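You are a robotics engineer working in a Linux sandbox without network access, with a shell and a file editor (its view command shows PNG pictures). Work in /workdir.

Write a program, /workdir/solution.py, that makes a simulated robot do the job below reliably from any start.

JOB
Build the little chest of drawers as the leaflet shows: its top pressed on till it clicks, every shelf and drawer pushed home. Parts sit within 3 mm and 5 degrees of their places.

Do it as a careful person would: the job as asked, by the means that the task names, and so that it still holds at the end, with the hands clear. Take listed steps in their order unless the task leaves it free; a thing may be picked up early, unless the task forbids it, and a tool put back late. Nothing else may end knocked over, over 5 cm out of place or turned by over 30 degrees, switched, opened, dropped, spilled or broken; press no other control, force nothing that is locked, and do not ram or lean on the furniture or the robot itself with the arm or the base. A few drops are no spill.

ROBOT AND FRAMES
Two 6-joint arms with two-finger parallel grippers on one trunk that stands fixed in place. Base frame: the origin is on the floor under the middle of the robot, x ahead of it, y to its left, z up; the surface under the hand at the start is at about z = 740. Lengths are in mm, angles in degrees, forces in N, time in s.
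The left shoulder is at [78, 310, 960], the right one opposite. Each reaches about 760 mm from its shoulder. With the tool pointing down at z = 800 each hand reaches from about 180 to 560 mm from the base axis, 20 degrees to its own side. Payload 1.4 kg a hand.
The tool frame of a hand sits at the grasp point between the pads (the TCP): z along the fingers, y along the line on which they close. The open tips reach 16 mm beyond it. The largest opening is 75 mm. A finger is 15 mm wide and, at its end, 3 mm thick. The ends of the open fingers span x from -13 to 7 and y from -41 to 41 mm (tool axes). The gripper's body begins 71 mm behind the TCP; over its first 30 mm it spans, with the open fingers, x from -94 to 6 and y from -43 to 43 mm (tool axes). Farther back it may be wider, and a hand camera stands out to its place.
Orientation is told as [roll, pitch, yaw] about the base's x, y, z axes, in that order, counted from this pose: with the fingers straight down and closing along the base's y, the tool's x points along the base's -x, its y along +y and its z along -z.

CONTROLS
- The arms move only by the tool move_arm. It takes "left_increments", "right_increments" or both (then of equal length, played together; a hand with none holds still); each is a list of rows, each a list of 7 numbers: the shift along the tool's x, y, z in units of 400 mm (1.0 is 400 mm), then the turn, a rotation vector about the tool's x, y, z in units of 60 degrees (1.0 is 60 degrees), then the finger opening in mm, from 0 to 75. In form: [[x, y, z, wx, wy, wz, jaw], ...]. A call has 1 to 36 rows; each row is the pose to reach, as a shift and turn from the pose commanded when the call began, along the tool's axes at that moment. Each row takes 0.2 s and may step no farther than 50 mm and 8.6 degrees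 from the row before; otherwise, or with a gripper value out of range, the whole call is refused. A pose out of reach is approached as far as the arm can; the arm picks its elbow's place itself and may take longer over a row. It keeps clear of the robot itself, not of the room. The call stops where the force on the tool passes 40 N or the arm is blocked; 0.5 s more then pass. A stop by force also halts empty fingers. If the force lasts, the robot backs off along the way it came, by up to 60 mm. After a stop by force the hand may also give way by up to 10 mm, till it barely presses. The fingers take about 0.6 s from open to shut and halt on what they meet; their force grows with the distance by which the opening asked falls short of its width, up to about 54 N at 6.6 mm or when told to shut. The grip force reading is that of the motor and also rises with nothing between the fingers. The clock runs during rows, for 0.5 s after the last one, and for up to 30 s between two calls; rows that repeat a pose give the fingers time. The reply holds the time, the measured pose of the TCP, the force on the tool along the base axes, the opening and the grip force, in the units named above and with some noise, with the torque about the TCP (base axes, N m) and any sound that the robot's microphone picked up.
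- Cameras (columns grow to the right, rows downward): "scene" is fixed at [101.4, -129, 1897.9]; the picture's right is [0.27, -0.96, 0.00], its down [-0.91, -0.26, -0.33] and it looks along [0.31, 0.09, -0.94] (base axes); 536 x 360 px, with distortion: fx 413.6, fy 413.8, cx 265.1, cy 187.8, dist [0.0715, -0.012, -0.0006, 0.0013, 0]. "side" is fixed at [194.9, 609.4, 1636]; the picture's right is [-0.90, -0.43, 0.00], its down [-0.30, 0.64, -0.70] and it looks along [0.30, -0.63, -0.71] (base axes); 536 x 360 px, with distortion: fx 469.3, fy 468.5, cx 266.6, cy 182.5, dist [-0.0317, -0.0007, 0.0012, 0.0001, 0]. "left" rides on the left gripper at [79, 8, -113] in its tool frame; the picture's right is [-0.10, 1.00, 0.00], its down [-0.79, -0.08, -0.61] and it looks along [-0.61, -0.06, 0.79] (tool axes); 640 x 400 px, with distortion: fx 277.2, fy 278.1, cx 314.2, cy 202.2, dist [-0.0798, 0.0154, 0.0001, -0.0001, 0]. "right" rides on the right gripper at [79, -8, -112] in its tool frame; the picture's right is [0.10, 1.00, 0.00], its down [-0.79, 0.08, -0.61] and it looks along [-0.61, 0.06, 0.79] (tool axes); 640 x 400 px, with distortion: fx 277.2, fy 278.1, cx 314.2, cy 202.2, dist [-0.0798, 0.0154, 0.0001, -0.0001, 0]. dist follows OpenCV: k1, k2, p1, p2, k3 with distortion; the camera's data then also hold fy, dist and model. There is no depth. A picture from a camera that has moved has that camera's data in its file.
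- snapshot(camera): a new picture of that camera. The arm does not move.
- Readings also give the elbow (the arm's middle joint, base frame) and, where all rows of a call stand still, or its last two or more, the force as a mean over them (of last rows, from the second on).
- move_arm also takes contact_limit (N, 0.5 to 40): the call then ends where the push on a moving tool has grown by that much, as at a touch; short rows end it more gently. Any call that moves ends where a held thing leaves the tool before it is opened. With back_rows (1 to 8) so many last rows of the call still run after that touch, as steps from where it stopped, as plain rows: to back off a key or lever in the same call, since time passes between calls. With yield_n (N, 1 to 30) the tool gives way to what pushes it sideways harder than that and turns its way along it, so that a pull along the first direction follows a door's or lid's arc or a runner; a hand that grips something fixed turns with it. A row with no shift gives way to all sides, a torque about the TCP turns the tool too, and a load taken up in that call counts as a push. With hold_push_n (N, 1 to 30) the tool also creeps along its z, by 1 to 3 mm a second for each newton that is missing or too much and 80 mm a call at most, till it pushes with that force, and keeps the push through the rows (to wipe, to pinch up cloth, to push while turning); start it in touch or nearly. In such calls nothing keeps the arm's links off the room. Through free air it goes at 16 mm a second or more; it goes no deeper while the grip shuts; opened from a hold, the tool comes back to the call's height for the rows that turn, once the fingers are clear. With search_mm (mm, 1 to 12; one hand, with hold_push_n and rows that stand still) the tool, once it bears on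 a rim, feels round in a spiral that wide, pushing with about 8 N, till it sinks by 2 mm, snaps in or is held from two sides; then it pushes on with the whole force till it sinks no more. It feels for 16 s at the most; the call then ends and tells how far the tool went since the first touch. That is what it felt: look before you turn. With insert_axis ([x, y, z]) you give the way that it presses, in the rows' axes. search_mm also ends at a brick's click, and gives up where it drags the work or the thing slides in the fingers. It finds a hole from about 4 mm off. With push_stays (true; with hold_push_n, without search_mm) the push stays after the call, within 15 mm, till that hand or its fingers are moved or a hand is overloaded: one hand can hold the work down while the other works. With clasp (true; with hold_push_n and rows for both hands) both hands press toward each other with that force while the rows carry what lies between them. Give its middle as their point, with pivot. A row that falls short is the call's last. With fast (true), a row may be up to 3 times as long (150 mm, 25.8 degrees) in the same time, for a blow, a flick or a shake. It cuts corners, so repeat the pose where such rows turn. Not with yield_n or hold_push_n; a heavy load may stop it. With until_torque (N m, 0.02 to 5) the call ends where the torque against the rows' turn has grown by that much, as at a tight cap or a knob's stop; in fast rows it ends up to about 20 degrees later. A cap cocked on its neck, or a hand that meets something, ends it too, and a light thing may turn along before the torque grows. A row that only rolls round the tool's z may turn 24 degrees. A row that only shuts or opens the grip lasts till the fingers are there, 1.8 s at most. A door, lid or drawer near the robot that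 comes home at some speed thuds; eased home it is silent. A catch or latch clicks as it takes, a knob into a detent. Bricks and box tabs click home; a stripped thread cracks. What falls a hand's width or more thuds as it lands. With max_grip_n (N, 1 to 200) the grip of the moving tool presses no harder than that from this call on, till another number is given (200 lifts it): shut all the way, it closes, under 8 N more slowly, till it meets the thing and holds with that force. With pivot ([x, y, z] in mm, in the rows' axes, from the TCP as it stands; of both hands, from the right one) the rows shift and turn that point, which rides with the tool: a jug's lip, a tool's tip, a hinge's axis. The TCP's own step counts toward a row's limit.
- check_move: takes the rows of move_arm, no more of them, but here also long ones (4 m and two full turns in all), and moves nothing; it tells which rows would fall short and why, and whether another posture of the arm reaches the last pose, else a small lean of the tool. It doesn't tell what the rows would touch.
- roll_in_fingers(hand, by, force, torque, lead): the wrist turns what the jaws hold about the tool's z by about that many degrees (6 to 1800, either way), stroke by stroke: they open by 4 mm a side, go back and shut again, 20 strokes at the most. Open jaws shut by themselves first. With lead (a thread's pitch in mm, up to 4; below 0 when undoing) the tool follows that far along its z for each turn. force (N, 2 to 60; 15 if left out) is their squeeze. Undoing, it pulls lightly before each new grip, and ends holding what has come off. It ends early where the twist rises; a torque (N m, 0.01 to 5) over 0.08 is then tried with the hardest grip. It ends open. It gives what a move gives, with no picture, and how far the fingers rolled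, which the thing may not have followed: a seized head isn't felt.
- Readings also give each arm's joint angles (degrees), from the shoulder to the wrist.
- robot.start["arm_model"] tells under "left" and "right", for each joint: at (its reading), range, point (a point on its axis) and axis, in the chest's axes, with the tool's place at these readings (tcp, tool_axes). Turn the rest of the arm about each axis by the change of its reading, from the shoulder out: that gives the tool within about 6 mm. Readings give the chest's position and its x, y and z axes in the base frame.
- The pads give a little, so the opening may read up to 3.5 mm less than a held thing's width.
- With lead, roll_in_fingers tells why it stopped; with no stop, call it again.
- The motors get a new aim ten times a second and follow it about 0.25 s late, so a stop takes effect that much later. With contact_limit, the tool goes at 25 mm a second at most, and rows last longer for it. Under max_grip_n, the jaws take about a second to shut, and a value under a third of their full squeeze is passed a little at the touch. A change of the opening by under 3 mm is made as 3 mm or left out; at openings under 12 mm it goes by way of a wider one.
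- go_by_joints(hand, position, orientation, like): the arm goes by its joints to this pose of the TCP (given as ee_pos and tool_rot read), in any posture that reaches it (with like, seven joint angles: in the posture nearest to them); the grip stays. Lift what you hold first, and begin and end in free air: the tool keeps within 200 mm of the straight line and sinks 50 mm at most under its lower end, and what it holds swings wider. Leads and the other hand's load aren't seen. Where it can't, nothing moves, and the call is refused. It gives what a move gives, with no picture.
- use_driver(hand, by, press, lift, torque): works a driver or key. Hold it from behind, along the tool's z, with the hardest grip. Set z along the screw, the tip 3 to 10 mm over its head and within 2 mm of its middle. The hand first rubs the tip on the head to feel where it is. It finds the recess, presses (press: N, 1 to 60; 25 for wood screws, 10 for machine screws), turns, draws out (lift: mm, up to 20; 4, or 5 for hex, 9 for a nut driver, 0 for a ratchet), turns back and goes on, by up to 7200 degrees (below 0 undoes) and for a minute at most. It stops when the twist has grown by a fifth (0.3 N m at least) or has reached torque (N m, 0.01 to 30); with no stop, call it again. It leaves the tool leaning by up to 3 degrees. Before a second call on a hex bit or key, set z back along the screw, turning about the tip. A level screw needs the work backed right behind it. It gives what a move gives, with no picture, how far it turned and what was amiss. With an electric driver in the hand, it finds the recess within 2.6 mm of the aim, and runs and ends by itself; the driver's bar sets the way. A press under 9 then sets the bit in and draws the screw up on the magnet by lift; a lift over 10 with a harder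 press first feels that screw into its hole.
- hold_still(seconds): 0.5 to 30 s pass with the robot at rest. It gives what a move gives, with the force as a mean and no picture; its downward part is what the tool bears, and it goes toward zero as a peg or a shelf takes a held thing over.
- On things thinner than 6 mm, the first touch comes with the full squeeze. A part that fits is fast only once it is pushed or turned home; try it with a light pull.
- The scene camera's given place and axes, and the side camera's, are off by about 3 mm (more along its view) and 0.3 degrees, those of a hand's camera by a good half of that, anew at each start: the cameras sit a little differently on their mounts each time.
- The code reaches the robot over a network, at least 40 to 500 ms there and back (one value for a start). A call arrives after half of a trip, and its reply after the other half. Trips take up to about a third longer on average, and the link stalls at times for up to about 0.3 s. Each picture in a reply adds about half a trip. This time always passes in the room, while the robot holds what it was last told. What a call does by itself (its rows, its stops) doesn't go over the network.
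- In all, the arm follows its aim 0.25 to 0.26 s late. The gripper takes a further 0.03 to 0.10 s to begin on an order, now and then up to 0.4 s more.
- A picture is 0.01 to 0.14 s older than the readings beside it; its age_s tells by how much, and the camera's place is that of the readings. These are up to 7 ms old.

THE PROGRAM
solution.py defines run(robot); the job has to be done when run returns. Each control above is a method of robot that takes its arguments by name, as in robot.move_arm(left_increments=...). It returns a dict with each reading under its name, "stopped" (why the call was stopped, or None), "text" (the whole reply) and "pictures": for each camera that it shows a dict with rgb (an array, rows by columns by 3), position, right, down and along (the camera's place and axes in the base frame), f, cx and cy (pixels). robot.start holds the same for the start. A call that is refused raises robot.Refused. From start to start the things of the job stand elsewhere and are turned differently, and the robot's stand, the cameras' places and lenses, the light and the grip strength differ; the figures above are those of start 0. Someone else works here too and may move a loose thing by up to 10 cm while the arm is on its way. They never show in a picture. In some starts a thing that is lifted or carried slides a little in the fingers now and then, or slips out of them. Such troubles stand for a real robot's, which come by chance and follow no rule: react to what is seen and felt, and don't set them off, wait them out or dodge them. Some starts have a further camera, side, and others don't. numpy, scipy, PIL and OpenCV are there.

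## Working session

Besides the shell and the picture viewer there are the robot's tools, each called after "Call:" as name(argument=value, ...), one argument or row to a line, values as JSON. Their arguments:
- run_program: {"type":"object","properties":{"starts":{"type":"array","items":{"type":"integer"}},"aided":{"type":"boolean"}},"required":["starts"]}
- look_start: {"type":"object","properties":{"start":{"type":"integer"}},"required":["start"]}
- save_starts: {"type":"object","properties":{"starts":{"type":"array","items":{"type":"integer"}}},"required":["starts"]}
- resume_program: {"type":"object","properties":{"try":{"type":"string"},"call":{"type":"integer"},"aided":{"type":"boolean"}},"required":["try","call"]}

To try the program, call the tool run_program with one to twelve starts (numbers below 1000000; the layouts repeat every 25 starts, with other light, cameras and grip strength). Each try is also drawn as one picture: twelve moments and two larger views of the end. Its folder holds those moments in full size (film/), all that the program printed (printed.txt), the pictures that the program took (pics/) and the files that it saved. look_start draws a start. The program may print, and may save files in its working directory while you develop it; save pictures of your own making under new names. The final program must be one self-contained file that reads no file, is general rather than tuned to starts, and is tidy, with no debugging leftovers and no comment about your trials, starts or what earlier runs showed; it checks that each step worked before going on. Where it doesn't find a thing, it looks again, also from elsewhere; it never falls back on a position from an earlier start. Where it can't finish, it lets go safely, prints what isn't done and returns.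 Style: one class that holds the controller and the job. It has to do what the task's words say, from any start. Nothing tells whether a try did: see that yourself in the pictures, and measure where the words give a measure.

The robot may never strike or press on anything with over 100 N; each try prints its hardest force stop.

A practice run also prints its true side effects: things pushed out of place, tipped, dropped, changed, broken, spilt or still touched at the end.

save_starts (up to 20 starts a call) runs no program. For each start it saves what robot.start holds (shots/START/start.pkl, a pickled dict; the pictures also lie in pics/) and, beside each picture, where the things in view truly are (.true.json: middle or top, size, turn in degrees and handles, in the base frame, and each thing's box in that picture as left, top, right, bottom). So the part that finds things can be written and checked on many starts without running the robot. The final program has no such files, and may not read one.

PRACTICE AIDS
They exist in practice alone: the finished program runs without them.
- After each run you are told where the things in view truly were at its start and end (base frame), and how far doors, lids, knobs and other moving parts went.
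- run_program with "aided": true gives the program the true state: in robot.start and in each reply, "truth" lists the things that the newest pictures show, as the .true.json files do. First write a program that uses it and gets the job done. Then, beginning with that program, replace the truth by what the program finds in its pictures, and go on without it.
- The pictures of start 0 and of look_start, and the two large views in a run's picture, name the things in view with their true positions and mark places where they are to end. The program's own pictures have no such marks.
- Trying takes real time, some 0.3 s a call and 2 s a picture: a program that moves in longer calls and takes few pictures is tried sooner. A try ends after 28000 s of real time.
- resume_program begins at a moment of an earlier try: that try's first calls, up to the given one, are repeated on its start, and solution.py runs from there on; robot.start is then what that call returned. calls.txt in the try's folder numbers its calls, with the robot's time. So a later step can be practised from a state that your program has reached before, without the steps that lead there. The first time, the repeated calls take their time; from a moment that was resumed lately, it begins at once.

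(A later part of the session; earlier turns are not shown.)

```bash
cd /workdir && cat s/a_geometry.py
```

```text
"""Builds the little chest of drawers with two arms, guided by the cameras on the hands.

One Kalman filter holds the pose of every part and the errors of both arms. Each picture updates
it by fitting the edges of the parts' models. Lengths are in mm. A part's frame has x toward the
back of the chest, y to the left and z up. A twist is (shift, rotation vector).
"""
from functools import cache
from itertools import product
from types import SimpleNamespace

import cv2
import numpy as np
from scipy.ndimage import gaussian_filter1d
from scipy.sparse.csgraph import dijkstra
from scipy.spatial import ConvexHull
from scipy.spatial.transform import Rotation

DEG = np.pi / 180
HANDS = ("left", "right")


# ---------------------------------------------------------------- poses

def pose(turn=np.eye(3), place=(0, 0, 0)):
    result = np.eye(4)
    result[:3, :3], result[:3, 3] = turn, place
    return result


def at(x=0, y=0, z=0, yaw=0, pitch=0, roll=0):
    return pose(Rotation.from_euler("xyz", [roll, pitch, yaw], degrees=True).as_matrix(), (x, y, z))


def tool_at(x, y, z, yaw=0, lean=0, roll=0):
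    """Tool pose with the fingers down, then leaning forward by lean."""
    return at(x, y, z, yaw, -lean, roll) @ np.diag([-1., 1, -1, 1])


def about(point, x=0, y=0, z=0, **angles):
    """A turn about a point, and a shift."""
    return at(*np.add(point, (x, y, z)), **angles) @ at(*np.negative(point))


def inv(frame):
    return pose(frame[:3, :3].T, -frame[:3, :3].T @ frame[:3, 3])


def apply(frame, points):
    return np.asarray(points, float) @ frame[:3, :3].T + frame[:3, 3]


def twisted(twist):
    return pose(cv2.Rodrigues(np.asarray(twist[3:], float))[0], twist[:3])


def rotvec(turn):
    return Rotation.from_matrix(turn).as_rotvec()


def skew(v):
    return np.array([[0, -v[2], v[1]], [v[2], 0, -v[0]], [-v[1], v[0], 0]])


def adjoint(frame):
    turn = frame[:3, :3]
    return np.block([[turn, skew(frame[:3, 3]) @ turn], [np.zeros((3, 3)), turn]])


def unit(v):
    return v / np.maximum(np.linalg.norm(v, axis=-1, keepdims=True), 1e-9)


def heading(frame):
    return np.arctan2(frame[1, 0], frame[0, 0]) / DEG


def apart(a, b):
    """Distance in mm and angle in degrees between two poses."""
    return np.linalg.norm(a[:3, 3] - b[:3, 3]), np.linalg.norm(rotvec(a[:3, :3].T @ b[:3, :3])) / DEG


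def between(a, b, share):
    turn = rotvec(a[:3, :3].T @ b[:3, :3])
    return pose(a[:3, :3] @ cv2.Rodrigues(turn * share)[0], a[:3, 3] + share * (b[:3, 3] - a[:3, 3]))


def eased(count):
    """Shares of a way, for rows that start and end gently."""
    shares = np.arange(1, count + 1) / count
    return shares - np.sin(2 * np.pi * shares) / (8 * np.pi)


def jostled(frames, shift, turn, random):
    """Each pose shifted and turned at random, by about so many mm and degrees along the base's axes."""
    result, size = frames.copy(), random.uniform(.3, 1.3, (len(frames), 1))
    turns = Rotation.from_rotvec(size * random.normal(0, turn, (len(frames), 3)), degrees=True)
    result[:, :3, :3] = turns.as_matrix() @ frames[:, :3, :3]
    result[:, :3, 3] += size * random.normal(0, shift, (len(frames), 3))
    return result


def root(covariance):
    values, vectors = np.linalg.eigh(covariance)
    return vectors * np.sqrt(np.maximum(values, 0))


# ---------------------------------------------------------------- shapes

def box(x0, x1, y0, y1, z0, z1):
    return np.array(list(product((x0, x1), (y0, y1), (z0, z1))), float)


def make_shape(pieces, plain=()):
    """A union of convex pieces. The plain pieces hide things but give no edges to fit."""
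    planes, lines = [], []
    for number, corners in enumerate([*pieces, *plain]):
        faces = np.unique(ConvexHull(corners).equations.round(6), axis=0)
        planes.append(faces)
        touch = np.abs(corners @ faces[:, :3].T + faces[:, 3]) < 1e-3
        if number < len(pieces):
            lines += [(corners[i], corners[j]) for i in range(len(corners)) for j in range(i)
                      if (touch[i] & touch[j]).sum() >= 2]
    most = max(map(len, planes))
    corners = np.vstack([*pieces, *plain])
    shape = SimpleNamespace(low=corners.min(0), high=corners.max(0), corners=corners,
                            planes=np.array([np.vstack([f] + [f[:1]] * (most - len(f))) for f in planes]))
    shape.edges = outer_edges(shape, lines)
    return shape


def outside(shape, points):
    """How far points lie outside a shape (a lower bound); below zero inside it."""
    normals = shape.planes[..., :3].reshape(-1, 3)
    depth = (points @ normals.T).reshape(points.shape[:-1] + shape.planes.shape[:2]) + shape.planes[..., 3]
    return depth.max(-1).min(-1)


def outer_edges(shape, lines):
    """Of the pieces' edges, the stretches that are creases of the whole shape."""
    angles = (np.arange(24) + .37) * np.pi / 12
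    found = {}
    for a, b in lines:
        along = unit(b - a)
        along = along * np.sign(along[np.argmax(np.abs(along))])
        foot = a - (a @ along) * along
        across = unit(np.cross(along, np.eye(3)[np.argmin(np.abs(along))]))
        ring = .2 * (np.outer(np.cos(angles), across) + np.outer(np.sin(angles), np.cross(along, across)))
        cuts = np.unique(np.clip(shape.corners @ along, *sorted((a @ along, b @ along))).round(3))
        filled = (outside(shape, foot + ((cuts[1:] + cuts[:-1]) / 2)[:, None, None] * along + ring) < 0).sum(1)
        spans = found.setdefault(tuple(np.r_[along, foot].round(2)), (along, foot, []))[2]
        spans += [(s, e) for s, e, count in zip(cuts, cuts[1:], filled) if count % 12]
    edges = []
    for along, foot, spans in found.values():
        joined = []
        for start, end in sorted(spans):
            if joined and start < joined[-1][1] + .01:
                joined[-1][1] = max(end, joined[-1][1])
            else:
                joined.append([start, end])
        edges += [(foot + s * along, foot + e * along) for s, e in joined if e - s > 2.4]
    return np.array(edges).reshape(-1, 2, 3)


def first_hit(shape, origin, rays, grow):
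    """Where each ray origin + t * ray enters the shape; infinite where it misses."""
    result = np.full(len(rays), np.inf)
    with np.errstate(divide="ignore", invalid="ignore"):
        t0, t1 = (shape.low - grow - origin) / rays, (shape.high + grow - origin) / rays
        near = np.flatnonzero(np.minimum(t0, t1).max(1) < np.maximum(t0, t1).min(1))
        if len(near):
            normals = shape.planes[..., :3]
            slope = (rays[near] @ normals.reshape(-1, 3).T).reshape(len(near), *normals.shape[:2])
            t = -(normals @ origin + shape.planes[..., 3] - grow) / slope
            enter, leave = np.where(slope < 0, t, -np.inf).max(2), np.where(slope >= 0, t, np.inf).min(2)
            result[near] = np.where((enter < leave) & (leave > 0), enter, np.inf).min(1)
    return result


# ---------------------------------------------------------------- the kit

PITCH = 66.          # from the divider's middle to a side's
PLINTH_HEIGHT = 24.
PANEL_HEIGHT = 130.6  # between the shoulders
GROOVES = (39.2, 84.7)
GROOVE_WIDTH, GROOVE_DEPTH = 7.2, 3.8
BACK_GROOVE = (58., 65.2)
BOARD_TOP = 749.
RACK_HEIGHT, RAIL_HEIGHT = 22., 9.
TABLE_EDGE, LANE = -212., -105.  # across the board; the lane keeps clear of both that edge and the chest


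def mortised(half_x, z0, z1):
    ys = [-84, *[y + side * 6.4 for y in (-PITCH, 0, PITCH) for side in (-1, 1)], 84]
    webs = [box(-32.5, 32.5, y0, y1, z0, z1) for y0, y1 in zip(ys[::2], ys[1::2])]
    return [box(-half_x, -32.5, -84, 84, z0, z1), box(32.5, half_x, -84, 84, z0, z1), *webs]


def panel(left, right):
    """An upright, its origin at the lower shoulder; left and right tell which faces have grooves."""
    thick = (-5.75, 5.75)  # as the rounded edges look
    thin = (thick[0] + GROOVE_DEPTH * right, thick[1] - GROOVE_DEPTH * left)
    zs = [0, *[z + w for z in GROOVES for w in (0, GROOVE_WIDTH)], PANEL_HEIGHT]
    pieces = [box(-57.8, BACK_GROOVE[0], *(thin if i % 2 else thick), zs[i], zs[i + 1]) for i in range(5)]
    if left != right:
        pieces += [box(*BACK_GROOVE, *thin, 0, PANEL_HEIGHT), box(BACK_GROOVE[1], 69.8, *thick, 0, PANEL_HEIGHT)]
    top = PANEL_HEIGHT + 12.8
    return pieces + [np.vstack([box(-32, 32, *thick, -17, 0), box(-30, 30, -4, 4, -20, -20)[::2]]),
                     np.vstack([box(-32, 32, *thick, PANEL_HEIGHT, top - 6.5), box(-29, 29, -3, 3, top, top)[::2]])]


def peg(x0, x1, radius, z):
    return np.array([(x, radius * np.cos(a), z + radius * np.sin(a))
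                     for x in (x0, x1) for a in np.arange(8) * np.pi / 4])


SHAPES = {
    "board": make_shape([box(-170, 170, -440, 440, -9, 0), box(12.3, 160, 271.5, 436.5, 0, RACK_HEIGHT),
                         *[box(x - 5, x + 5, 105, 436.5, 0, RAIL_HEIGHT) for x in (-125, -55)]]),
    "plinth": make_shape([*mortised(74, 3, PLINTH_HEIGHT), box(-74, 74, -84, 84, 0, 3)]),
    "top": make_shape([*mortised(70, 0, 12), box(-7.8, 7.8, -47, 47, 31.5, 43.4),
                       *[box(-7, 7, y - 5, y + 5, 12, 31.5) for y in (-36, 36)]]),
    "left side": make_shape(panel(False, True)),
    "divider": make_shape(panel(True, True)),
    "right side": make_shape(panel(True, False)),
    "back": make_shape([box(-3, 3, -63.1, 63.1, .3, 129.6)]),
    "shelf": make_shape([box(-58, 58, -30, 30, 0, 6)]),
    "drawer": make_shape([box(-57.3, 57.3, -26, 26, 0, 4),
                          box(-57.3, 57.3, -26, -22.5, 4, 38), box(-57.3, 57.3, 22.5, 26, 4, 38),
                          box(-57.3, -50.3, -22.5, 22.5, 4, 38), box(53.2, 57.3, -22.5, 22.5, 4, 38)],
                         [peg(-65, -57, 4, 19), peg(-73, -65, 8, 19)]),
}
DRAWER_BOX = make_shape([], [box(-57, 57, -26, 26, 0, 38)])
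KNOB = np.array([(x, 8 * np.cos(a), 19 + 8 * np.sin(a)) for x in (-72.5, -65.5) for a in np.arange(12) * np.pi / 6])
RIM_AND_WITHIN = np.array([list(product(np.linspace(-45, 48, 9), (-y, y), [38])) for y in (24.25, 18)])
# Beside the board the hands keep out of the leaflet behind it and the boxes to its right.
SURROUNDINGS = make_shape([], [np.vstack([box(205, 600, -300, 380, -9, -9), box(340, 600, -300, 380, 380, 380)]),
                               box(-300, 400, -900, -580, -9, 70)])
RACK_SLOTS = {"right side": at(85, 290, RACK_HEIGHT), "divider": at(85, 334, RACK_HEIGHT),
              "left side": at(85, 378, RACK_HEIGHT), "back": at(85, 417, 6, 90)}
WEIGHTS = {"plinth": 3.5, "top": 1.9, "left side": 1.4, "right side": 1.4, "divider": 1.25, "back": .65, "shelf": .25,
           "drawer": .45}
HANDLE_SPOTS = {"plinth": box(-4, 4, -33, 33, PLINTH_HEIGHT, PLINTH_HEIGHT), "top": box(-3, 3, -33, 33, 43.4, 43.4)}
UPRIGHTS = ("right side", "divider", "left side")
FACING = {"top": -70, "shelf": -20, "back": 90, "divider": 0}  # the headings at which to regard symmetric parts
FACE_HEIGHT = {"board": 0, "plinth": PLINTH_HEIGHT, "top": 12, "shelf": 6, "drawer": 38}

# Places over the board (x, y, z, yaw, lean, roll) from which each hand looks at it.
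TOURS = {
    "left": [(-150, 280, 250, -5, 10, 0), (-130, 390, 200, -45, 30, 0), (-80, 270, 250, -80, 15, 12),
             (-130, 240, 140, -40, 45, 15), (-160, 170, 160, 30, 20, -12), (-30, 170, 230, -20, 35, -10),
             (-120, 150, 150, -65, 25, -10)],
    "right": [(-140, -100, 250, 10, 10, 0), (-130, -300, 190, 45, 25, 0), (-40, -280, 200, -45, 5, 10),
              (-30, -220, 170, 0, 12, -10), (-140, 0, 160, -45, 12, 0), (-110, 60, 170, 15, 35, 12),
              (-20, -30, 230, 70, 30, -12)],
}


def grips(opening, width, tools, worth=1, slant=np.eye(4)):
    """Tool poses in a part's frame, the better ones first, with the jaws' opening and the width that they shut on.

    The jaws may come at a slant to the faces. The part then swings square between them as it is lifted.
    """
    return [SimpleNamespace(tool=tool @ slant, squared=tool, opening=opening, width=width, worth=worth)
            for tool in tools]


TOP_GRIPS = grips(40, 16, [tool_at(0, 0, 39, yaw, lean) for lean in (15, 25, 35, 45, 0) for yaw in (90, -90)])
PLINTH_GRIPS = grips(60, 53, [tool_at(0, y, PLINTH_HEIGHT + 3, yaw, lean)
                              for lean in (10, 0, 20) for y in (-33, 33) for yaw in (0, 180)])
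UPRIGHT_GRIPS = grips(32, 12, [tool_at(-46, 0, 70, 0, lean) for lean in (50, 45, 55)])
BACK_GRIPS = grips(40, 6, [tool_at(0, -35, 122, 90, lean) for lean in (64, 60, 68)])
# The hand that fits a part, and its grips for that.
FITTING_GRIPS = {"top": ("right", TOP_GRIPS), "back": ("right", BACK_GRIPS),
                 **dict.fromkeys(UPRIGHTS, ("left", UPRIGHT_GRIPS)),
                 "shelf": ("left", grips(74, 60, [tool_at(-55, 0, 13, 0, lean) for lean in (32, 26, 20)])),
                 "drawer": ("left", grips(72, 52, [tool_at(-47, 0, 28, 0, lean) for lean in (42, 35, 28)]))}
MOVING_GRIPS = {
    "top": TOP_GRIPS,
    "back": grips(30, 6, [tool_at(0, 52, 65, -90, lean) for lean in (55, 50, 60)]),
    "shelf": grips(74, 60, [tool_at(x, 0, 14, yaw, lean) for lean in (5, 20) for x in (-10, 0) for yaw in (0, 180)]),
    "drawer": [*grips(72, 52, [at(yaw=yaw) @ tool_at(x, 0, 31, 0, lean)
                               for x in (0, -30, 30) for lean in (10, 25, 40, -5) for yaw in (0, 180)]),
               *grips(28, 3.5, [tool_at(x, y, 35, yaw, lean)
                                for x in (0, -25, 25) for y in (-24.2, 24.2) for lean in (10, 25) for yaw in (0, 180)]),
               *grips(30, 4, [tool_at(55.2, 0, 36, yaw, lean) for lean in (10, 25, 40) for yaw in (90, -90)])],
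}
# Where else a part may be pinched: the axis and width, the jaws' opening, how far the tips reach past, and the points.
PINCHES = {
    "top": [("z", 12, 36, 14, [*product((-58, 58), (-40, 0, 40), [6]), *product((-45, 45), (-72, 72), [6])])],
    "back": [("x", 6, 30, 12, [*product([0], (-52, 52), (12, 65, 118)), (0, 0, 12), (0, 0, 118)])],
    **dict.fromkeys(UPRIGHTS, [("x", 64, 75, 6, [(0, 0, -11), (0, 0, 141)]),
                               ("y", 12, 36, 12, [*product((-44, 44), [0], (16, 65, 114)), (0, 0, 0), (0, 0, 126)])]),
    "shelf": [*[("y", 60, opening, 3.5, [*product((-45, -20, 0, 20, 45), [0], [3])]) for opening in (74, 66)],
              ("z", 6, 30, 12, [(-46, 0, 3), (46, 0, 3), (0, -18, 3), (0, 18, 3)])],
    "drawer": [("y", 52, 72, 10, [*product((-40, 0, 40), [0], (12, 26))]),
               ("z", 38, 60, 14, [*product((-35, 0, 35), (-24, 24), [19])]),
               ("y", 3.5, 28, 8, [*product((-30, 30), (-24.2, 24.2), [30])]),
               ("x", 4, 30, 8, [*product([55.2], (-6, 6), [30])])],
}
# Places on the board where a part may be laid to be gripped anew.
STAGES = {**{kind: [slot] for kind, slot in RACK_SLOTS.items()},
          "top": [at(-90, v, RAIL_HEIGHT + 6, -90) for v in (271, 228, 185, 160)],
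          "shelf": [at(36, v, RACK_HEIGHT) for v in (312, 356, 398)],
          "drawer": [at(u, v, RAIL_HEIGHT, yaw)
                     for u, yaw in ((-90, -35), (-80, -45), (-90, 35), (-90, 145), (-90, 215))
                     for v in range(165, 380, 40)]}
SPARE_PLACES = [at(u, v, 0, yaw) for v in range(260, -380, -60) for u in (-80, 0, 80) for yaw in range(-180, 180, 45)]


def entry(way, standoff, tips, goal, within, fits, sway, stops, wiggle=None):
    """How a part goes into its seat, all in the seat's frame.

    The stops are poses with the rows to each. The part is looked over at a standoff from the first stop,
    and then its first tip is lined up at that stop to within so many mm.
    The part has entered once all tips lie where the goal puts them, but for the mm of fits. A part with a
    wiggle is then fed on as far as the hand has room. Sway and wiggle hold x, y, z and yaw.
    """
    return SimpleNamespace(way=np.array(way, float), standoff=standoff, tips=tips, goal=goal, within=within, fits=fits,
                           sway=sway, stops=stops, wiggle=wiggle)


def back_stop(x, y, z, roll):
    return about((0, 63.5, 0), x, y, z, roll=roll)


def upright_stop(x, z, pitch):
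    return about((30, 0, -20), x, 0, z, pitch=pitch)


def shelf_stop(x, y, yaw):
    return about((58, 30, 3), x, y, yaw=yaw)


def drawer_entry(before, at_edge, after, pitch):
    """The heights lay the drawer against the plinth, the shelf under it or the top."""
    stops = [(-137, -4, before, 1, 1), (-122, -4, before, 1, 5), (-119, -4, at_edge, 1, 4), (-108.5, -4, at_edge, 1, 7),
             (-107, 3, after, 1, 9), (-104, 2.5, after, .4, 7), (-98, 0, 0, 0, 4)]
    return entry((1, 0, 0), (-22, 0, 15), [(57, 0, 0)], at(-98), (3, 1.5, 1.5), (8, 5, 6), (0, 1, 1, 0),
                 [(about((57, 26, 0), x, y, z, yaw=-8 * tilt, pitch=pitch * tilt), rows)
                  for x, y, z, tilt, rows in stops], (0, 0, 0, 0))


# The arms are too soft to hit a slot blindly. So one corner leads, is laid against a wall, and the rest follows.
UPRIGHT_ENTRY = entry((0, 0, -1), (0, 0, 70), [(30, 0, -20), (-30, 0, -20)], at(z=6), (4, 1.3, 2.5), (2.5, 2.5, 11.8),
                      (0, 1.8, 0, .8),
                      [(upright_stop(-12, 24, 5), 1), (upright_stop(-12, 20, 5), 3), (upright_stop(-12, 14.5, 5), 9),
                       (upright_stop(0, 13, 4), 8), (upright_stop(0, 11, 0), 6), (at(-3, 0, 6), 5)])
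TOP_ENTRY = entry((0, 0, -1), (0, 0, 22), [(0, 0, 0)], at(), (1.5, 1.5, 3), (2.5, 2.5, 7), (1.5, 1.5, 0, 0),
                  [(at(z=18), 1), (at(z=13), 3), (at(0, -2, 6), 14), (at(0, -3, -3), 5)])
BACK_ENTRY = entry((0, 0, -1), (0, 0, 22), [(0, 63, 0), (0, -63, 0)], at(-1, 0, 105), (1.2, 2, 3), (5, 4, 12),
                   (2.5, 0, 0, 0),
                   [(back_stop(2.5, -9, 135, -10), 1), (back_stop(2.5, -9, 115, -10), 8),
                    (back_stop(-1.5, -9, 115, -10), 4), (back_stop(-1, -1.5, 115, -10), 12),
                    (back_stop(-1, 2, 113, -5), 8), (at(-.5, 1.5, 111), 6), (at(-.5, -1.5, 109), 10),
                    (at(-1, 0, 105), 6)], (2, 0, 0, 1.2))
SHELF_ENTRY = entry((1, 0, 0), (-22, 0, 10), [(58, 0, 3)], at(-99), (3, 1.5, 1.5), (8, 2.5, 2.5), (0, 0, 2.5, 0),
                    [(shelf_stop(-122, -8, -10), 1), (shelf_stop(-109, -8, -10), 5), (shelf_stop(-108.5, 3, -10), 14),
                     (shelf_stop(-106, 3, -5), 6), (at(-103, 1.5), 8), (at(-99), 3)], (0, 0, 0, 0))
DRAWER_ENTRIES = {"blue": drawer_entry(4, -2, -2, 2), "yellow": drawer_entry(4, 4, -2.5, -8),
                  "red": drawer_entry(-3, 3.5, 2, -4)}
DRAWER_FLOORS = {"blue": 0, "yellow": GROOVES[0] + 6, "red": GROOVES[1] + 6}
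BACK_SEAT, TOP_SEAT = at(np.mean(BACK_GROOVE), 0, PLINTH_HEIGHT), at(z=PLINTH_HEIGHT + PANEL_HEIGHT)
WORK_POSES = {  # in the chest's frame
    "left": [*[tool_at(-46, y, z, 0, 50) for y in (-66, 66) for z in (94, 134)],
             *[tool_at(x, y, z, 0, lean) for x in (-72, -170) for y in (-33, 33) for z, lean in ((48, 62), (122, 72))],
             *[tool_at(x, y, z, 0, 35) for x in (-105, -190) for y in (-33, 33) for z in (52, 144)]],
    "right": [BACK_SEAT @ at(z=22) @ BACK_ENTRY.stops[0][0] @ BACK_GRIPS[0].tool, tool_at(0, 0, 217, 90, 45)],
}


def pusher(kind, seat):
    """The tool's pose, seen from a shelf or drawer, with the fingertips on its front and the hand clear of the top."""
    high = seat[2, 3] > 100
    height = 3 if kind == "shelf" else 9 if high else 25
    return tool_at(-SHAPES[kind].high[0], 0, height, 0, 72 if high else 62) @ at(8, 0, -16)


# The hand in its tool frame; a finger's y counts from its pad.
EYE, GAZE = np.array([79, 0, -113]), np.array([-.31, 0, .95])  # the camera and its freest line of sight
FINGER = make_shape([], [np.array([[8, 0, 15], [-8, 0, 16], [-52, 0, -46], [-92, 0, -68], [12, 0, -75], [8, 3.5, 15],
                                   [-8, 3.5, 16], [7, 14.5, -29], [7, 24, -52], [7, 25, -70], [-60, 25, -70.]])])
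FINGER_EDGE = np.vstack([np.linspace((8, 0, 15), (-8, 0, 16), 20), np.linspace((-8, 0, 16), (-20, 0, -1), 20)])
PALM_BOXES = [(-98, 12, -49, 49, -125, -63), (-82, -6, -38, 38, -215, -125), (-10, 96, -23, 23, -133, -97),
              (-94, -70, -44, 44, -63, -53)]
PALM = make_shape([], [box(*sides) for sides in PALM_BOXES])
HAND_BODY = make_shape([], [box(-94, 10, -46, 46, -125, -66), box(-80, -8, -36, 36, -215, -125)])
LINK = make_shape([], [box(-45, 45, -45, 45, -45, 45)])
STAND = make_shape([], [box(-100, 160, -490, 490, 760, 848)])  # the beam that carries the arms


def finger_frames(gap):
    return [at(y=gap / 2), at(y=-gap / 2) @ np.diag([1., -1, 1, 1])]


def skin(shape, spacing):
    """Points spread over the edges and faces of a shape's pieces."""
    a, b = np.triu_indices(len(shape.corners), 1)
    share = np.linspace(0, 1, 25)[:, None, None]
    points = (shape.corners[a] * share + shape.corners[b] * (1 - share)).reshape(-1, 3)
    points = np.vstack([shape.corners, points[np.abs(outside(shape, points)) < .01]])
    _, first = np.unique((points / spacing).round(), axis=0, return_index=True)
    return np.unique(np.vstack([shape.corners, points[first]]), axis=0)


def lattice(sides, spacing):
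    axes = [np.linspace(a, b, int((b - a) / spacing) + 2) for a, b in zip(sides[::2], sides[1::2])]
    return np.array(list(product(*axes)))


FINGER_SKIN, PALM_SKIN = skin(FINGER, 9), np.vstack([lattice(sides, 14) for sides in PALM_BOXES])
PALM_SKIN = PALM_SKIN[outside(PALM, PALM_SKIN) > -.01]
HAND_RIM = np.vstack([*[apply(frame, skin(FINGER, 30)) for frame in finger_frames(75)],
                      *[lattice(sides, 60) for sides in PALM_BOXES[:2]]])
SKINS = {kind: skin(shape, 25) for kind, shape in SHAPES.items()}
RESTS = np.array([at(), at(roll=180), at(roll=90), at(roll=-90), at(pitch=90), at(pitch=-90)])  # each face down in turn
FLIPS = np.array([at(), at(yaw=180), at(roll=180), at(pitch=180)])


def middle(kind):
    return (SHAPES[kind].edges.min((0, 1)) + SHAPES[kind].edges.max((0, 1))) / 2


def holder(thing):
    return thing.parent if hasattr(thing.parent, "hand") else None


def seen_before(thing):
    return bool(thing.local[2, 3] > 100)


def backed_off(kind, tools, way):
    """Gripping poses, drawn back: upward where the fingers reach down beside a lying part, else along the fingers."""
    reaching_down = (np.abs(tools[..., 2, 1]) < .3) & (tools[..., 2, 2] < -.6) & (tools[..., 2, 3] < 840)
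    upward = reaching_down & (kind in FACE_HEIGHT)
    return np.where(upward[..., None, None], at(z=way) @ tools, tools @ at(z=-way))


def hand_points(gap):
    return np.vstack([apply(frame, FINGER_SKIN) for frame in finger_frames(gap)] + [PALM_SKIN])


def hands_apart(tool, opening, grip):
    """The room between a hand that holds a part and another one that comes for it with a grip."""
    points = np.vstack([apply(inv(tool) @ grip.tool @ at(z=-way), hand_points(grip.opening)) for way in (0, 30)])
    fingers = [outside(FINGER, apply(inv(frame), points)).min() for frame in finger_frames(opening)]
    return min(outside(PALM, points).min(), *fingers)


@cache
def all_grips(kind, slants=(0,)):
    """The usual grips for moving a part, and pinches at these slants from all sides from which the hand has room."""
    found = list(MOVING_GRIPS.get(kind, []))
    for (axis, width, opening, past, points), angle in product(PINCHES[kind], slants):
        turned, slant = {"x": at(yaw=90), "y": at(), "z": at(roll=90)}[axis], about((0, 0, 7), roll=angle)
        opening = min(opening + abs(angle) / 5, 75)
        swept = apply(slant, np.vstack([hand_points(opening) - (0, 0, way) for way in (0, 15)]))
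        tools = [at(*point) @ turned @ tool_at(0, 0, 0, yaw, lean) @ at(z=past - 16)
                 for point in points for yaw in (0, 180) for lean in range(-180, 180, 15)]
        roomy = [tool for tool in tools if outside(SHAPES[kind], apply(tool, swept)).min() > 1.5]
        found += grips(opening, width, roomy, .4, slant)
    return found
```

```bash
cd /workdir && cat s/g_job.py s/h_run.py; cat dev.py; ls -t tmp | head -70 | tr '\n' ' '; ls *.py
```

```text
    # ------------------------------------------------------------ the job

    def stash_top(self):
        """Lays the top on the shelves, where the right hand reaches it. That makes room for the chest."""
        top = self.top
        self.free_hands(top)
        for _ in range(5):
            if not holder(top):
                self.face(top, -90)
                self.pick_up(top)
            if self.lay_aside(holder(top), 2):
                return
            self.hand_over(holder(top))
        raise RuntimeError("the top does not get out of the way")

    def choose_site(self):
        """A place for the chest that is clear of the other parts and that both arms can work at."""
        sites = np.array([self.board.local @ at(u, v, 0, yaw)
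                          for yaw in (-45, -40, -50, -35) for u in (64, 76, 86) for v in range(150, -40, -10)])
        rim = SKINS["plinth"][SKINS["plinth"][:, 2] == PLINTH_HEIGHT]
        merits = 1.5 * self.clearance(rim, sites, [self.plinth])
        for hand, poses in WORK_POSES.items():
            for tool in poses:
                merits = np.minimum(merits, self.reach_margin(self.arms[HANDS.index(hand)], sites @ tool))
        return sites[merits.argmax()]

    def place_plinth(self):
        arm, plinth, site = self.right, self.plinth, self.choose_site()
        if not arm.load:
            self.face(plinth, heading(site))
            merits = self.grip_merits(arm, plinth, PLINTH_GRIPS, plinth.local, [site])
            if merits.max() < 0:
                raise RuntimeError("the right hand cannot get at the plinth")
            self.grasp(arm, plinth, PLINTH_GRIPS[self.choose(merits)])
        shifted = pose(self.place(plinth)[:3, :3], site[:3, 3])
        self.carry(arm, at(z=5) @ self.place(plinth), at(z=5) @ shifted, at(z=5) @ site, step=20)
        self.carry(arm, at(z=-3) @ site)
        self.release(arm, opening=58)
        self.put(plinth, None, at(*plinth.local[:2, 3], BOARD_TOP, heading(plinth.local)), .4, .15)
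        self.let_move(plinth, 2.5, 2.5)
        self.move(arm, at(z=50) @ self.tool(arm), step=20)
        self.look(arm)
        distance, angle = apart(plinth.local, site)
        if not plinth.known or distance > 12 or angle > 6:
            raise RuntimeError("the plinth did not get to its place")

    def stand_upright(self, upright, seat):
        arm = self.obtain(upright, [self.chest() @ seat @ at(z=z) for z in (0, 60)])
        self.insert(arm, seat, UPRIGHT_ENTRY, apply(seat, (0, 0, 96)), (90, 75, 60, 105))
        for force in (2, 3, 4, 5):
            self.feed(arm, seat, [(at(-1, 0, 6), 1), (at(), 4), (at(), 6)], (1, 1, 0, 1.5), (0, 0, -force))
            self.look_both(arm, upright)
            if self.offset(upright, seat)[2] < 4:
                break
        self.release(arm, self.plinth)
        self.move(arm, self.tool(arm) @ at(z=-50), step=20)
        self.verify(arm, upright, seat, (5, 5, 3))

    def fit_back(self, back, seat):
        if back.parent is self.plinth:
            self.grasp(self.right, back, BACK_GRIPS[0])
            self.withdraw(self.right, seat, BACK_ENTRY)
        arm = self.obtain(back, [self.chest() @ seat @ at(z=22) @ BACK_ENTRY.stops[0][0]])
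        arm.opening = 22
        self.insert(arm, seat, BACK_ENTRY, (61, 0, 160), (0, -15, 15, -30))
        self.release(arm, self.plinth)
        self.move(arm, self.tool(arm) @ at(z=-50), step=20)
        self.verify(arm, back, seat, (5, 5, 8))

    def fit_top(self):
        arm, top, seat = self.right, self.top, TOP_SEAT
        if not self.clicked():
            if top.parent is self.plinth:
                self.put(top, None, self.place(top), 3, 3)
            self.obtain(top, [self.chest() @ at(z=25) @ seat])
            self.insert(arm, seat, TOP_ENTRY, (0, 0, 150), (0, -15, 15, -30))
            for force in range(18, 40, 3):
                if not self.clicked():
                    self.press(arm, (0, 0, -force))
            if not self.clicked():
                raise RuntimeError("the top does not click")
        if arm.load:
            self.release(arm, self.plinth)
            self.move(arm, self.tool(arm) @ at(z=-50), step=20)
        self.verify(arm, top, seat, 6)

    def clicked(self):
        """Whether the top has snapped on, and not popped off since."""
        return self.heard.rfind("snap") > self.heard.rfind("pop")

    def slide_in(self, thing, seat):
        """Feeds a shelf or drawer in as far as the hand has room, and pushes it home."""
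        arm = self.left
        if thing.parent is not self.plinth:
            self.obtain(thing, [self.chest() @ seat @ at(x) for x in (-160, -60)])
            plan = SHELF_ENTRY if thing.kind == "shelf" else DRAWER_ENTRIES[thing.colour]
            self.insert(arm, seat, plan, apply(seat, (-85, 0, 15)), (90, 75, 60, 105))
            self.release(arm, self.plinth)
            self.put(thing, self.plinth, seat @ at(self.offset(thing, seat)[0]), (2, .5, .6), .6)
            self.move(arm, at(*self.chest()[:3, :3] @ (-65, 0, 5)) @ self.tool(arm), step=20)
            if self.look_both(arm, thing) < .25:
                self.put(thing, None, self.place(thing), 3, 3)
                self.look_both(arm, thing)
                raise RuntimeError(f"the {thing.kind} did not stay in")
        else:
            self.watch(self.right, self.chest() @ seat @ at(-85, 0, 15), (90, 75, 60, 105))
        self.push_home(thing, seat)

    def inspect(self, seats):
        """Looks from both sides whether the shelves and drawers have stayed home, and pushes those that have not."""
        for thing, seat in seats:
            self.put(thing, self.plinth, seat, (1.1, .3, .3), .2)
        doubted = set(range(len(seats)))
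        for arm, yaws in ((self.left, (-25, -15, -35, 0)), (self.right, (45, 55, 35, 65))):
            self.park(self.other(arm))
            self.watch(arm, self.chest() @ at(-60, 0, 90), yaws, (45, 35, 25), (200, 240, 280))
            doubted &= {number for number, (thing, _) in enumerate(seats) if thing.support < .35}
        for number, (thing, seat) in enumerate(seats):
            if self.offset(thing, seat)[0] < -1.5 or (number in doubted and thing.kind == "drawer"):
                self.put(thing, self.plinth, seat @ at(-5), (2, .3, .3), .2)
                self.slide_in(thing, seat)

    def steps(self):
        """The leaflet's steps, each as a name, a method and its arguments."""
        yield "look the parts over", self.survey
        yield "lay the top aside", self.stash_top
        yield "set the plinth", self.place_plinth
        for upright, y in zip(self.uprights, (-PITCH, 0, PITCH)):
            yield f"stand the {upright.kind}", self.stand_upright, upright, at(0, y, PLINTH_HEIGHT)
        yield "slide the back down", self.fit_back, self.back, BACK_SEAT
        yield "press the top on", self.fit_top
        self.shelves.sort(key=lambda shelf: shelf.local[1, 3])
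        seats = [(shelf, at(0, y, PLINTH_HEIGHT + z + .5))
                 for shelf, (z, y) in zip(self.shelves, product(GROOVES, (-33, 33)))]
        seats += [(drawer, at(0, y, PLINTH_HEIGHT + DRAWER_FLOORS[drawer.colour] + .4))
                  for drawer, y in zip(self.drawers, (-33, 33) * 3)]
        for thing, seat in seats:
            yield f"slide a {thing.colour} {thing.kind} in", self.slide_in, thing, seat
        yield "check the chest", self.inspect, seats

    def recover(self):
        """Draws the hands back into free air after a mishap."""
        for arm in self.arms:
            try:
                if self.clearance(self.moving_points(arm), self.tool(arm)[None])[0] < 10:
                    self.move(arm, at(z=30) @ self.tool(arm) if arm.haven is None else arm.haven, step=20)
            except RuntimeError as trouble:
                print(f"While backing off, {trouble}.")
            self.get_in_step(arm)

    def take_stock(self):
        """Finds what has been lost from sight, so that it is not run into."""
        for arm in self.arms:
            if arm.load and not arm.load.known:
                self.lay_aside(arm)
        for thing in self.things:
            if thing.fallen or self.mishaps == 2:
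                self.locate(thing)
        if not all(thing.known for thing in self.things):
            self.scan()
        self.locate(self.plinth)

    def attempt(self, name, step, *arguments):
        for self.mishaps in range(8):
            try:
                if self.board.known:
                    self.take_stock()
                if "pop" in self.heard and not self.clicked():
                    self.fit_top()
                step(*arguments)
                return True
            except (RuntimeError, ValueError) as trouble:
                print(f"While trying to {name}, {trouble}.")
                self.recover()
        return False

    def let_go(self, arm, patient):
        """Takes a hand away. What it holds is put down or, failing that, lowered as far as there is room and let go."""
        if arm.load and patient:
            self.lay_aside(arm)
        elif arm.load:
            tools = np.array([at(z=-way) @ self.tool(arm) for way in range(0, 300, 5)])
            room = np.minimum(self.clearance(self.moving_points(arm), tools) - 2, self.reach_margin(arm, tools))
            self.move(arm, tools[max((np.minimum.accumulate(room) > 0).sum() - 1, 0)], step=15)
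            self.release(arm, opening=75)
            self.move(arm, self.tool(arm) @ at(z=-50), step=20)
        self.park(arm)

    def build(self):
        for name, *step in self.steps():
            if not self.attempt(name, *step):
                print(f"Not done: {name}, and all that follows.")
                break
        for patient, arm in product((True, True, False, False), self.arms):
            try:
                self.let_go(arm, patient)
            except RuntimeError as trouble:
                print(f"While clearing the {arm.hand} hand, {trouble}.")
                self.recover()


def run(robot):
    ChestBuilder(robot).build()


import pickle, time, traceback, copy
RESUME = None


class Spy:
    def __init__(s, robot):
        s.r = robot; s.start = robot.start; s.Refused = robot.Refused; s.calls = 0; s.last = robot.start; s.truth = robot.start.get('truth'); s.wait = 0
    def __getattr__(s, name):
        def call(**k):
            t = time.time(); s.calls += 1
            r = getattr(s.r, name)(**k); s.wait += time.time() - t
            if name == 'snapshot':
                s.truth = r.get('truth'); s.meta = {a: b for a, b in r['pictures'][k['camera']].items() if a != 'rgb'}
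            else: s.last = r
            return r
        return call


def nm(b, t):
    return t.kind[:5].strip() + (t.colour[0] + str(b.drawers.index(t) % 2) if t.kind == 'drawer' else str([x is t for x in b.shelves].index(True)) if t.kind == 'shelf' else '') if t.kind != 'drawer' else t.colour[0] + str([x is t for x in b.drawers].index(True) % 2)


class Dev(ChestBuilder):
    def __init__(s, robot):
        s.out = open('log.txt', 'w'); s.states = open('states.pkl', 'wb'); s.t0 = time.time()
        s.moves = open('moves.pkl', 'wb')
        if RESUME:
            s.robot = Spy(robot); s.unpack(open(RESUME, 'rb').read()); s.robot.calls = int(RESUME.split('_')[-1][:-4])
        else: super().__init__(Spy(robot))
    def say(s, *a):
        print('[%d]' % s.robot.calls, *[np.round(x, 1).tolist() if isinstance(x, np.ndarray) else '%.2f' % x if isinstance(x, float) else x for x in a], file=s.out, flush=True)
    def state(s): return {k: v for k, v in s.__dict__.items() if k not in ('robot', 'out', 'states', 'moves')}
    def pack(s):
        d = s.state()
        for t in s.things: t.shape = None
        raw = pickle.dumps(d)
        for t in s.things: t.shape = SHAPES[t.kind]
        return raw
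    def unpack(s, raw):
        s.__dict__.update(pickle.loads(raw))
        pass
        for t in s.things: t.shape = SHAPES[t.kind]
    def snapshot(s, name):
        view = super().snapshot(name); s.before = None; raw = s.pack(); s.before = raw
        return view
    def dump(s, view):
        before, s.before = s.before, None
        pickle.dump(dict(call=s.robot.calls, cam=view.name, meta=s.robot.meta, before=before, after=s.pack(), truth=s.robot.truth), s.states); s.states.flush()
    def look(s, arm, *a, **k):
        c0 = s.camera(arm.hand)[0]; t = time.process_time()
        view = super().look(arm, *a, **k); s.dump(view)
        s.say('look', arm.hand[0], '' if view.trusted else 'UNTRUSTED', 'cam moved %.1f %.2f' % apart(c0, s.camera(arm.hand)[0]), ' '.join('%s:%d/%.0f' % (nm(s, x), x.shown, 100 * x.support) for x in s.things if x.shown), 'lost:' + ','.join(nm(s, x) for x in s.things if not x.known), '%.1fs' % (time.process_time() - t))
        return view
    def find_board(s):
        try: super().find_board()
        finally:
            s.dump(SimpleNamespace(name='scene')); s.say('board', s.board.local[:2, 3], heading(s.board.local), 'lost:' + ','.join(nm(s, x) for x in s.things if not x.known))
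    def search(s, view, thing, *a, **k):
        r = super().search(view, thing, *a, **k); s.say('search', nm(s, thing), r, s.place(thing)[:3, 3], heading(s.place(thing))); return r
    def send(s, arm, commands):
        try: super().send(arm, commands)
        finally: s.sent(arm, commands)
    def sent(s, arm, commands):
        L = s.robot.last
        pickle.dump(dict(call=s.robot.calls, hand=arm.hand, cmd=np.array(commands[-1]), q=arm.joints, f=L[arm.hand + '_ft_force'], t=L[arm.hand + '_ft_torque'], gap=arm.gap, grip=L[arm.hand + '_grip_force'], text=L['text']), s.moves); s.moves.flush()
        if L['stopped']: s.say('STOPPED', arm.hand, L['stopped'])
        odd = [l for l in L['text'].split('\n') if not l.startswith(('clock', 'left_', 'right_', 'chest ', 'stops so far', 'left joints', 'right joints'))]
        if odd: s.say('TEXT', odd)
        if np.linalg.norm(L[arm.hand + '_ft_force']) > 20: s.say('FORCE', np.array(L[arm.hand + '_ft_force']))
    def settle(s, arm, goal, *a, **k):
        n = s.robot.calls; r = super().settle(arm, goal, *a, **k); T = s.tool(arm)
        s.say('settle', arm.hand[0], s.robot.calls - n, 'err', T[:3, 3] - goal[:3, 3], rotvec(T[:3, :3] @ goal[:3, :3].T) / DEG); return r
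    def set_jaw(s, arm, jaw, *a, **k):
        super().set_jaw(arm, jaw, *a, **k); s.say('jaw', arm.hand[0], jaw, arm.gap, s.robot.last[arm.hand + '_grip_force'])
    def grasp(s, arm, thing, grip):
        s.say('grip', arm.hand[0], nm(s, thing), 'w', grip.width, grip.worth, grip.tool[:3, 3], grip.tool[:3, 2], 'at', s.place(thing)[:3, 3], heading(s.place(thing)), 'up', s.place(thing)[2, :3])
        super().grasp(arm, thing, grip)
    def slid_pose(s, thing, view):
        t = time.process_time(); r = super().slid_pose(thing, view); s.say('SLID?', nm(s, thing), '%.1f %.1f' % apart(r, s.place(thing)), '%.0fs' % (time.process_time() - t)); return r
    def lift(s, arm, thing, grip):
        super().lift(arm, thing, grip)
        name = nm(s, thing); drops = getattr(s, 'drops', [])
        s.pending = None
        if name in drops: drops.remove(name); s.pending = thing
    def follow(s, arm, path, *a, **k):
        if getattr(s, 'pending', None) is not None and arm.load is s.pending:
            s.pending = None; n = int(s.random.integers(1, min(len(path), 15) + 1))
            super().follow(arm, path[:n]); load, arm.load = arm.load, None
            s.say('DROP', nm(s, load), s.place(load)[:3, 3], s.place(load)[2, :3])
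            s.set_jaw(arm, min(arm.width + getattr(s, "wide", 12), 75), 4); arm.load = load; s.set_jaw(arm, 0, 6)
            raise RuntimeError('not dropped')
        super().follow(arm, path, *a, **k)
    def set_down(s, arm, frame):
        s.say('SETDOWN', arm.hand[0], nm(s, arm.load), (inv(s.board.local) @ frame)[:3, 3], heading(frame), frame[2, :3]); super().set_down(arm, frame)
    def hand_over(s, giver):
        t = time.process_time(); s.say('HANDOVER', giver.hand[0], nm(s, giver.load)); super().hand_over(giver); s.say('handed %.0fs' % (time.process_time() - t))
    def fallen_pose(s, thing, views, centre):
        t = time.process_time()
        pickle.dump(dict(state=s.pack(), thing=[x is thing for x in s.things].index(True), centre=centre, truth=s.robot.truth,
                         views=[SimpleNamespace(**{k: v for k, v in w.__dict__.items() if k != 'channels'} | dict(rgb=(w.rgb * 255).astype(np.uint8), clues=w.clues.astype(np.float16))) for w in views]), open('hunt_%d.pkl' % s.robot.calls, 'wb'))
        r = super().fallen_pose(thing, views, centre)
        s.say('HUNT', nm(s, thing), len(views), apply(r, middle(thing.kind)), heading(r), 'up', r[2, :3] * 10, '%.0fs' % (time.process_time() - t)); return r
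    def offset(s, thing, seat, point=(0, 0, 0)):
        r = super().offset(thing, seat, point); s.say('  offset', nm(s, thing), r if r.size < 7 else np.abs(r).max(0)); return r
    def attempt(s, name, step, *a):
        def logged(*a):
            try: step(*a)
            except RuntimeError as e: s.say('TROUBLE', name, e); raise
        s.say('STEP', name)
        import io, contextlib
        with contextlib.redirect_stdout(io.StringIO()): r = super().attempt(name, logged, *a)
        s.stepno = getattr(s, 'stepno', 0) + 1; s.checkpoint('s%d' % s.stepno); return r
    def steps(s):
        if not RESUME: return super().steps()
        if s.stepno > 8:
            class Fixed(list):
                def sort(self, **k): pass
            order = s.shelves if getattr(s, 'sorted', 0) else sorted(s.shelves, key=lambda t: (t.parent is not s.plinth, round(t.local[2, 3] / 45) * (t.parent is s.plinth), t.local[1, 3]))
            keep, s.shelves = s.shelves, Fixed(order); out = [x for x in super().steps()][s.stepno:]; s.shelves = order; return out
        import itertools
        return itertools.islice(super().steps(), s.stepno, None)
    def push_home(s, thing, seat):
        n = s.robot.calls; c = s.plinth.local
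        try: super().push_home(thing, seat)
        finally: s.say('PUSHED', nm(s, thing), s.robot.calls - n, (inv(s.plinth.local @ seat) @ s.place(thing))[:3, 3], 'chest moved %.1f %.1f' % apart(c, s.plinth.local))
    def touched_depth(s, arm, thing, seat):
        r = super().touched_depth(arm, thing, seat); s.say('  touch %.1f' % r, (inv(s.plinth.local @ seat) @ s.tool(arm) @ inv(pusher(thing.kind, seat)))[:3, 3], 'seen %.1f' % (inv(seat) @ thing.local)[0, 3]); return r
    def look_both(s, arm, thing):
        r = super().look_both(arm, thing); s.say('  support', nm(s, thing), float(r)); return r
    def route(s, arm, goal, points):
        t = time.process_time(); r = super().route(arm, goal, points); s.say('route', arm.hand[0], len(r), goal[:3, 3], '%.1fs' % (time.process_time() - t)); return r
    def try_entry(s, arm, seat, plan, scatter):
        t = arm.load; n = s.robot.calls; ok = super().try_entry(arm, seat, plan, scatter)
        rot = rotvec((inv(s.place(s.plinth) @ seat) @ s.place(t))[:3, :3]) / DEG
        s.say('TRIAL', {'drawer': 'D' + str(t.colour)[0], 'top': 'T', 'back': 'B', 'shelf': 'S'}.get(t.kind, 'U'), 0, int(ok), s.robot.calls - n, np.zeros(3), ChestBuilder.offset(s, t, seat @ plan.goal, plan.tips[0]), rot)
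        return ok
    def feed_on(s, arm, seat, plan):
        ok = super().feed_on(arm, seat, plan); s.say('FEDON', nm(s, arm.load), bool(ok), ChestBuilder.offset(s, arm.load, seat, plan.tips[0])); return ok
    def checkpoint(s, name):
        s.before = None; open('ck_%s_%d.pkl' % (name, s.robot.calls), 'wb').write(s.pack()); s.say('CHECKPOINT', name, 'real %.0f wait %.0f cpu %.0f' % (time.time() - s.t0, s.robot.wait, time.process_time()))
    def report(s):
        for arm in s.arms: e = arm.errors; s.say(arm.hand, 'base', e[:3], e[3:5] / DEG, 'off', e[OFFSET] / DEG, 'lash', e[LASH] / DEG * 10, 'mount', e[MOUNT][:3], 'bias', arm.bias / DEG)
        for t in s.things: s.say(nm(s, t), t.known, s.place(t)[:3, 3], heading(s.place(t)), 'knob', float(t.knob))


def run(robot):
    b = Dev(robot)
    try: script(b)
    except Exception:
        b.say(traceback.format_exc()); print(traceback.format_exc().splitlines()[-1])
    b.checkpoint('end'); b.report()


def ticket():
    import os
    for n in range(100):
        try: os.mkdir('/workdir/tmp/tickets/%d' % n); return n
        except FileExistsError: pass
        except Exception: return int(time.time() * 1000) % 6
m.png tickets o2 o1 w14.py e70.py w13.py e69.py w12.py a.png w11.py x_six.py b.png w10.py x_drops.py e68.py rs_b.txt rs_a.txt e67.py rs.py x_now.py e66.py x_res.py g2.py e65.py g1.py slips.txt x_panels.py x_2252.py x_plain.py e64.py h2_0.txt h2_1.txt h2.py e63.py h4.py e62.py o0.txt o1.txt h3.py h2252.py core_old.py e61.py x_blank.py fb5.py e60.py fb4.py fb3.py fb2.py fb.py lp.py smoke syn_a.txt syn_b.txt syn_c.txt syn_draw.py syn.py e59.py unused.py op7.py e58.py op6.py op5_2160.pkl op5_2150.pkl op5.py op4.py op3_2160.pkl op3_2150.pkl op3.py od.py cmp.py
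core.py
dev.py
ed.py
final_052.py
final_057.py
fitall.py
fitarm.py
fiterr.py
fitgeo.py
fitk.py
geo.py
mont.py
off.py
reach.py
solution.py
t1.py
t_edges.py
t_scene.py
t_site.py
tools_truth.py
view.py
x.py
```

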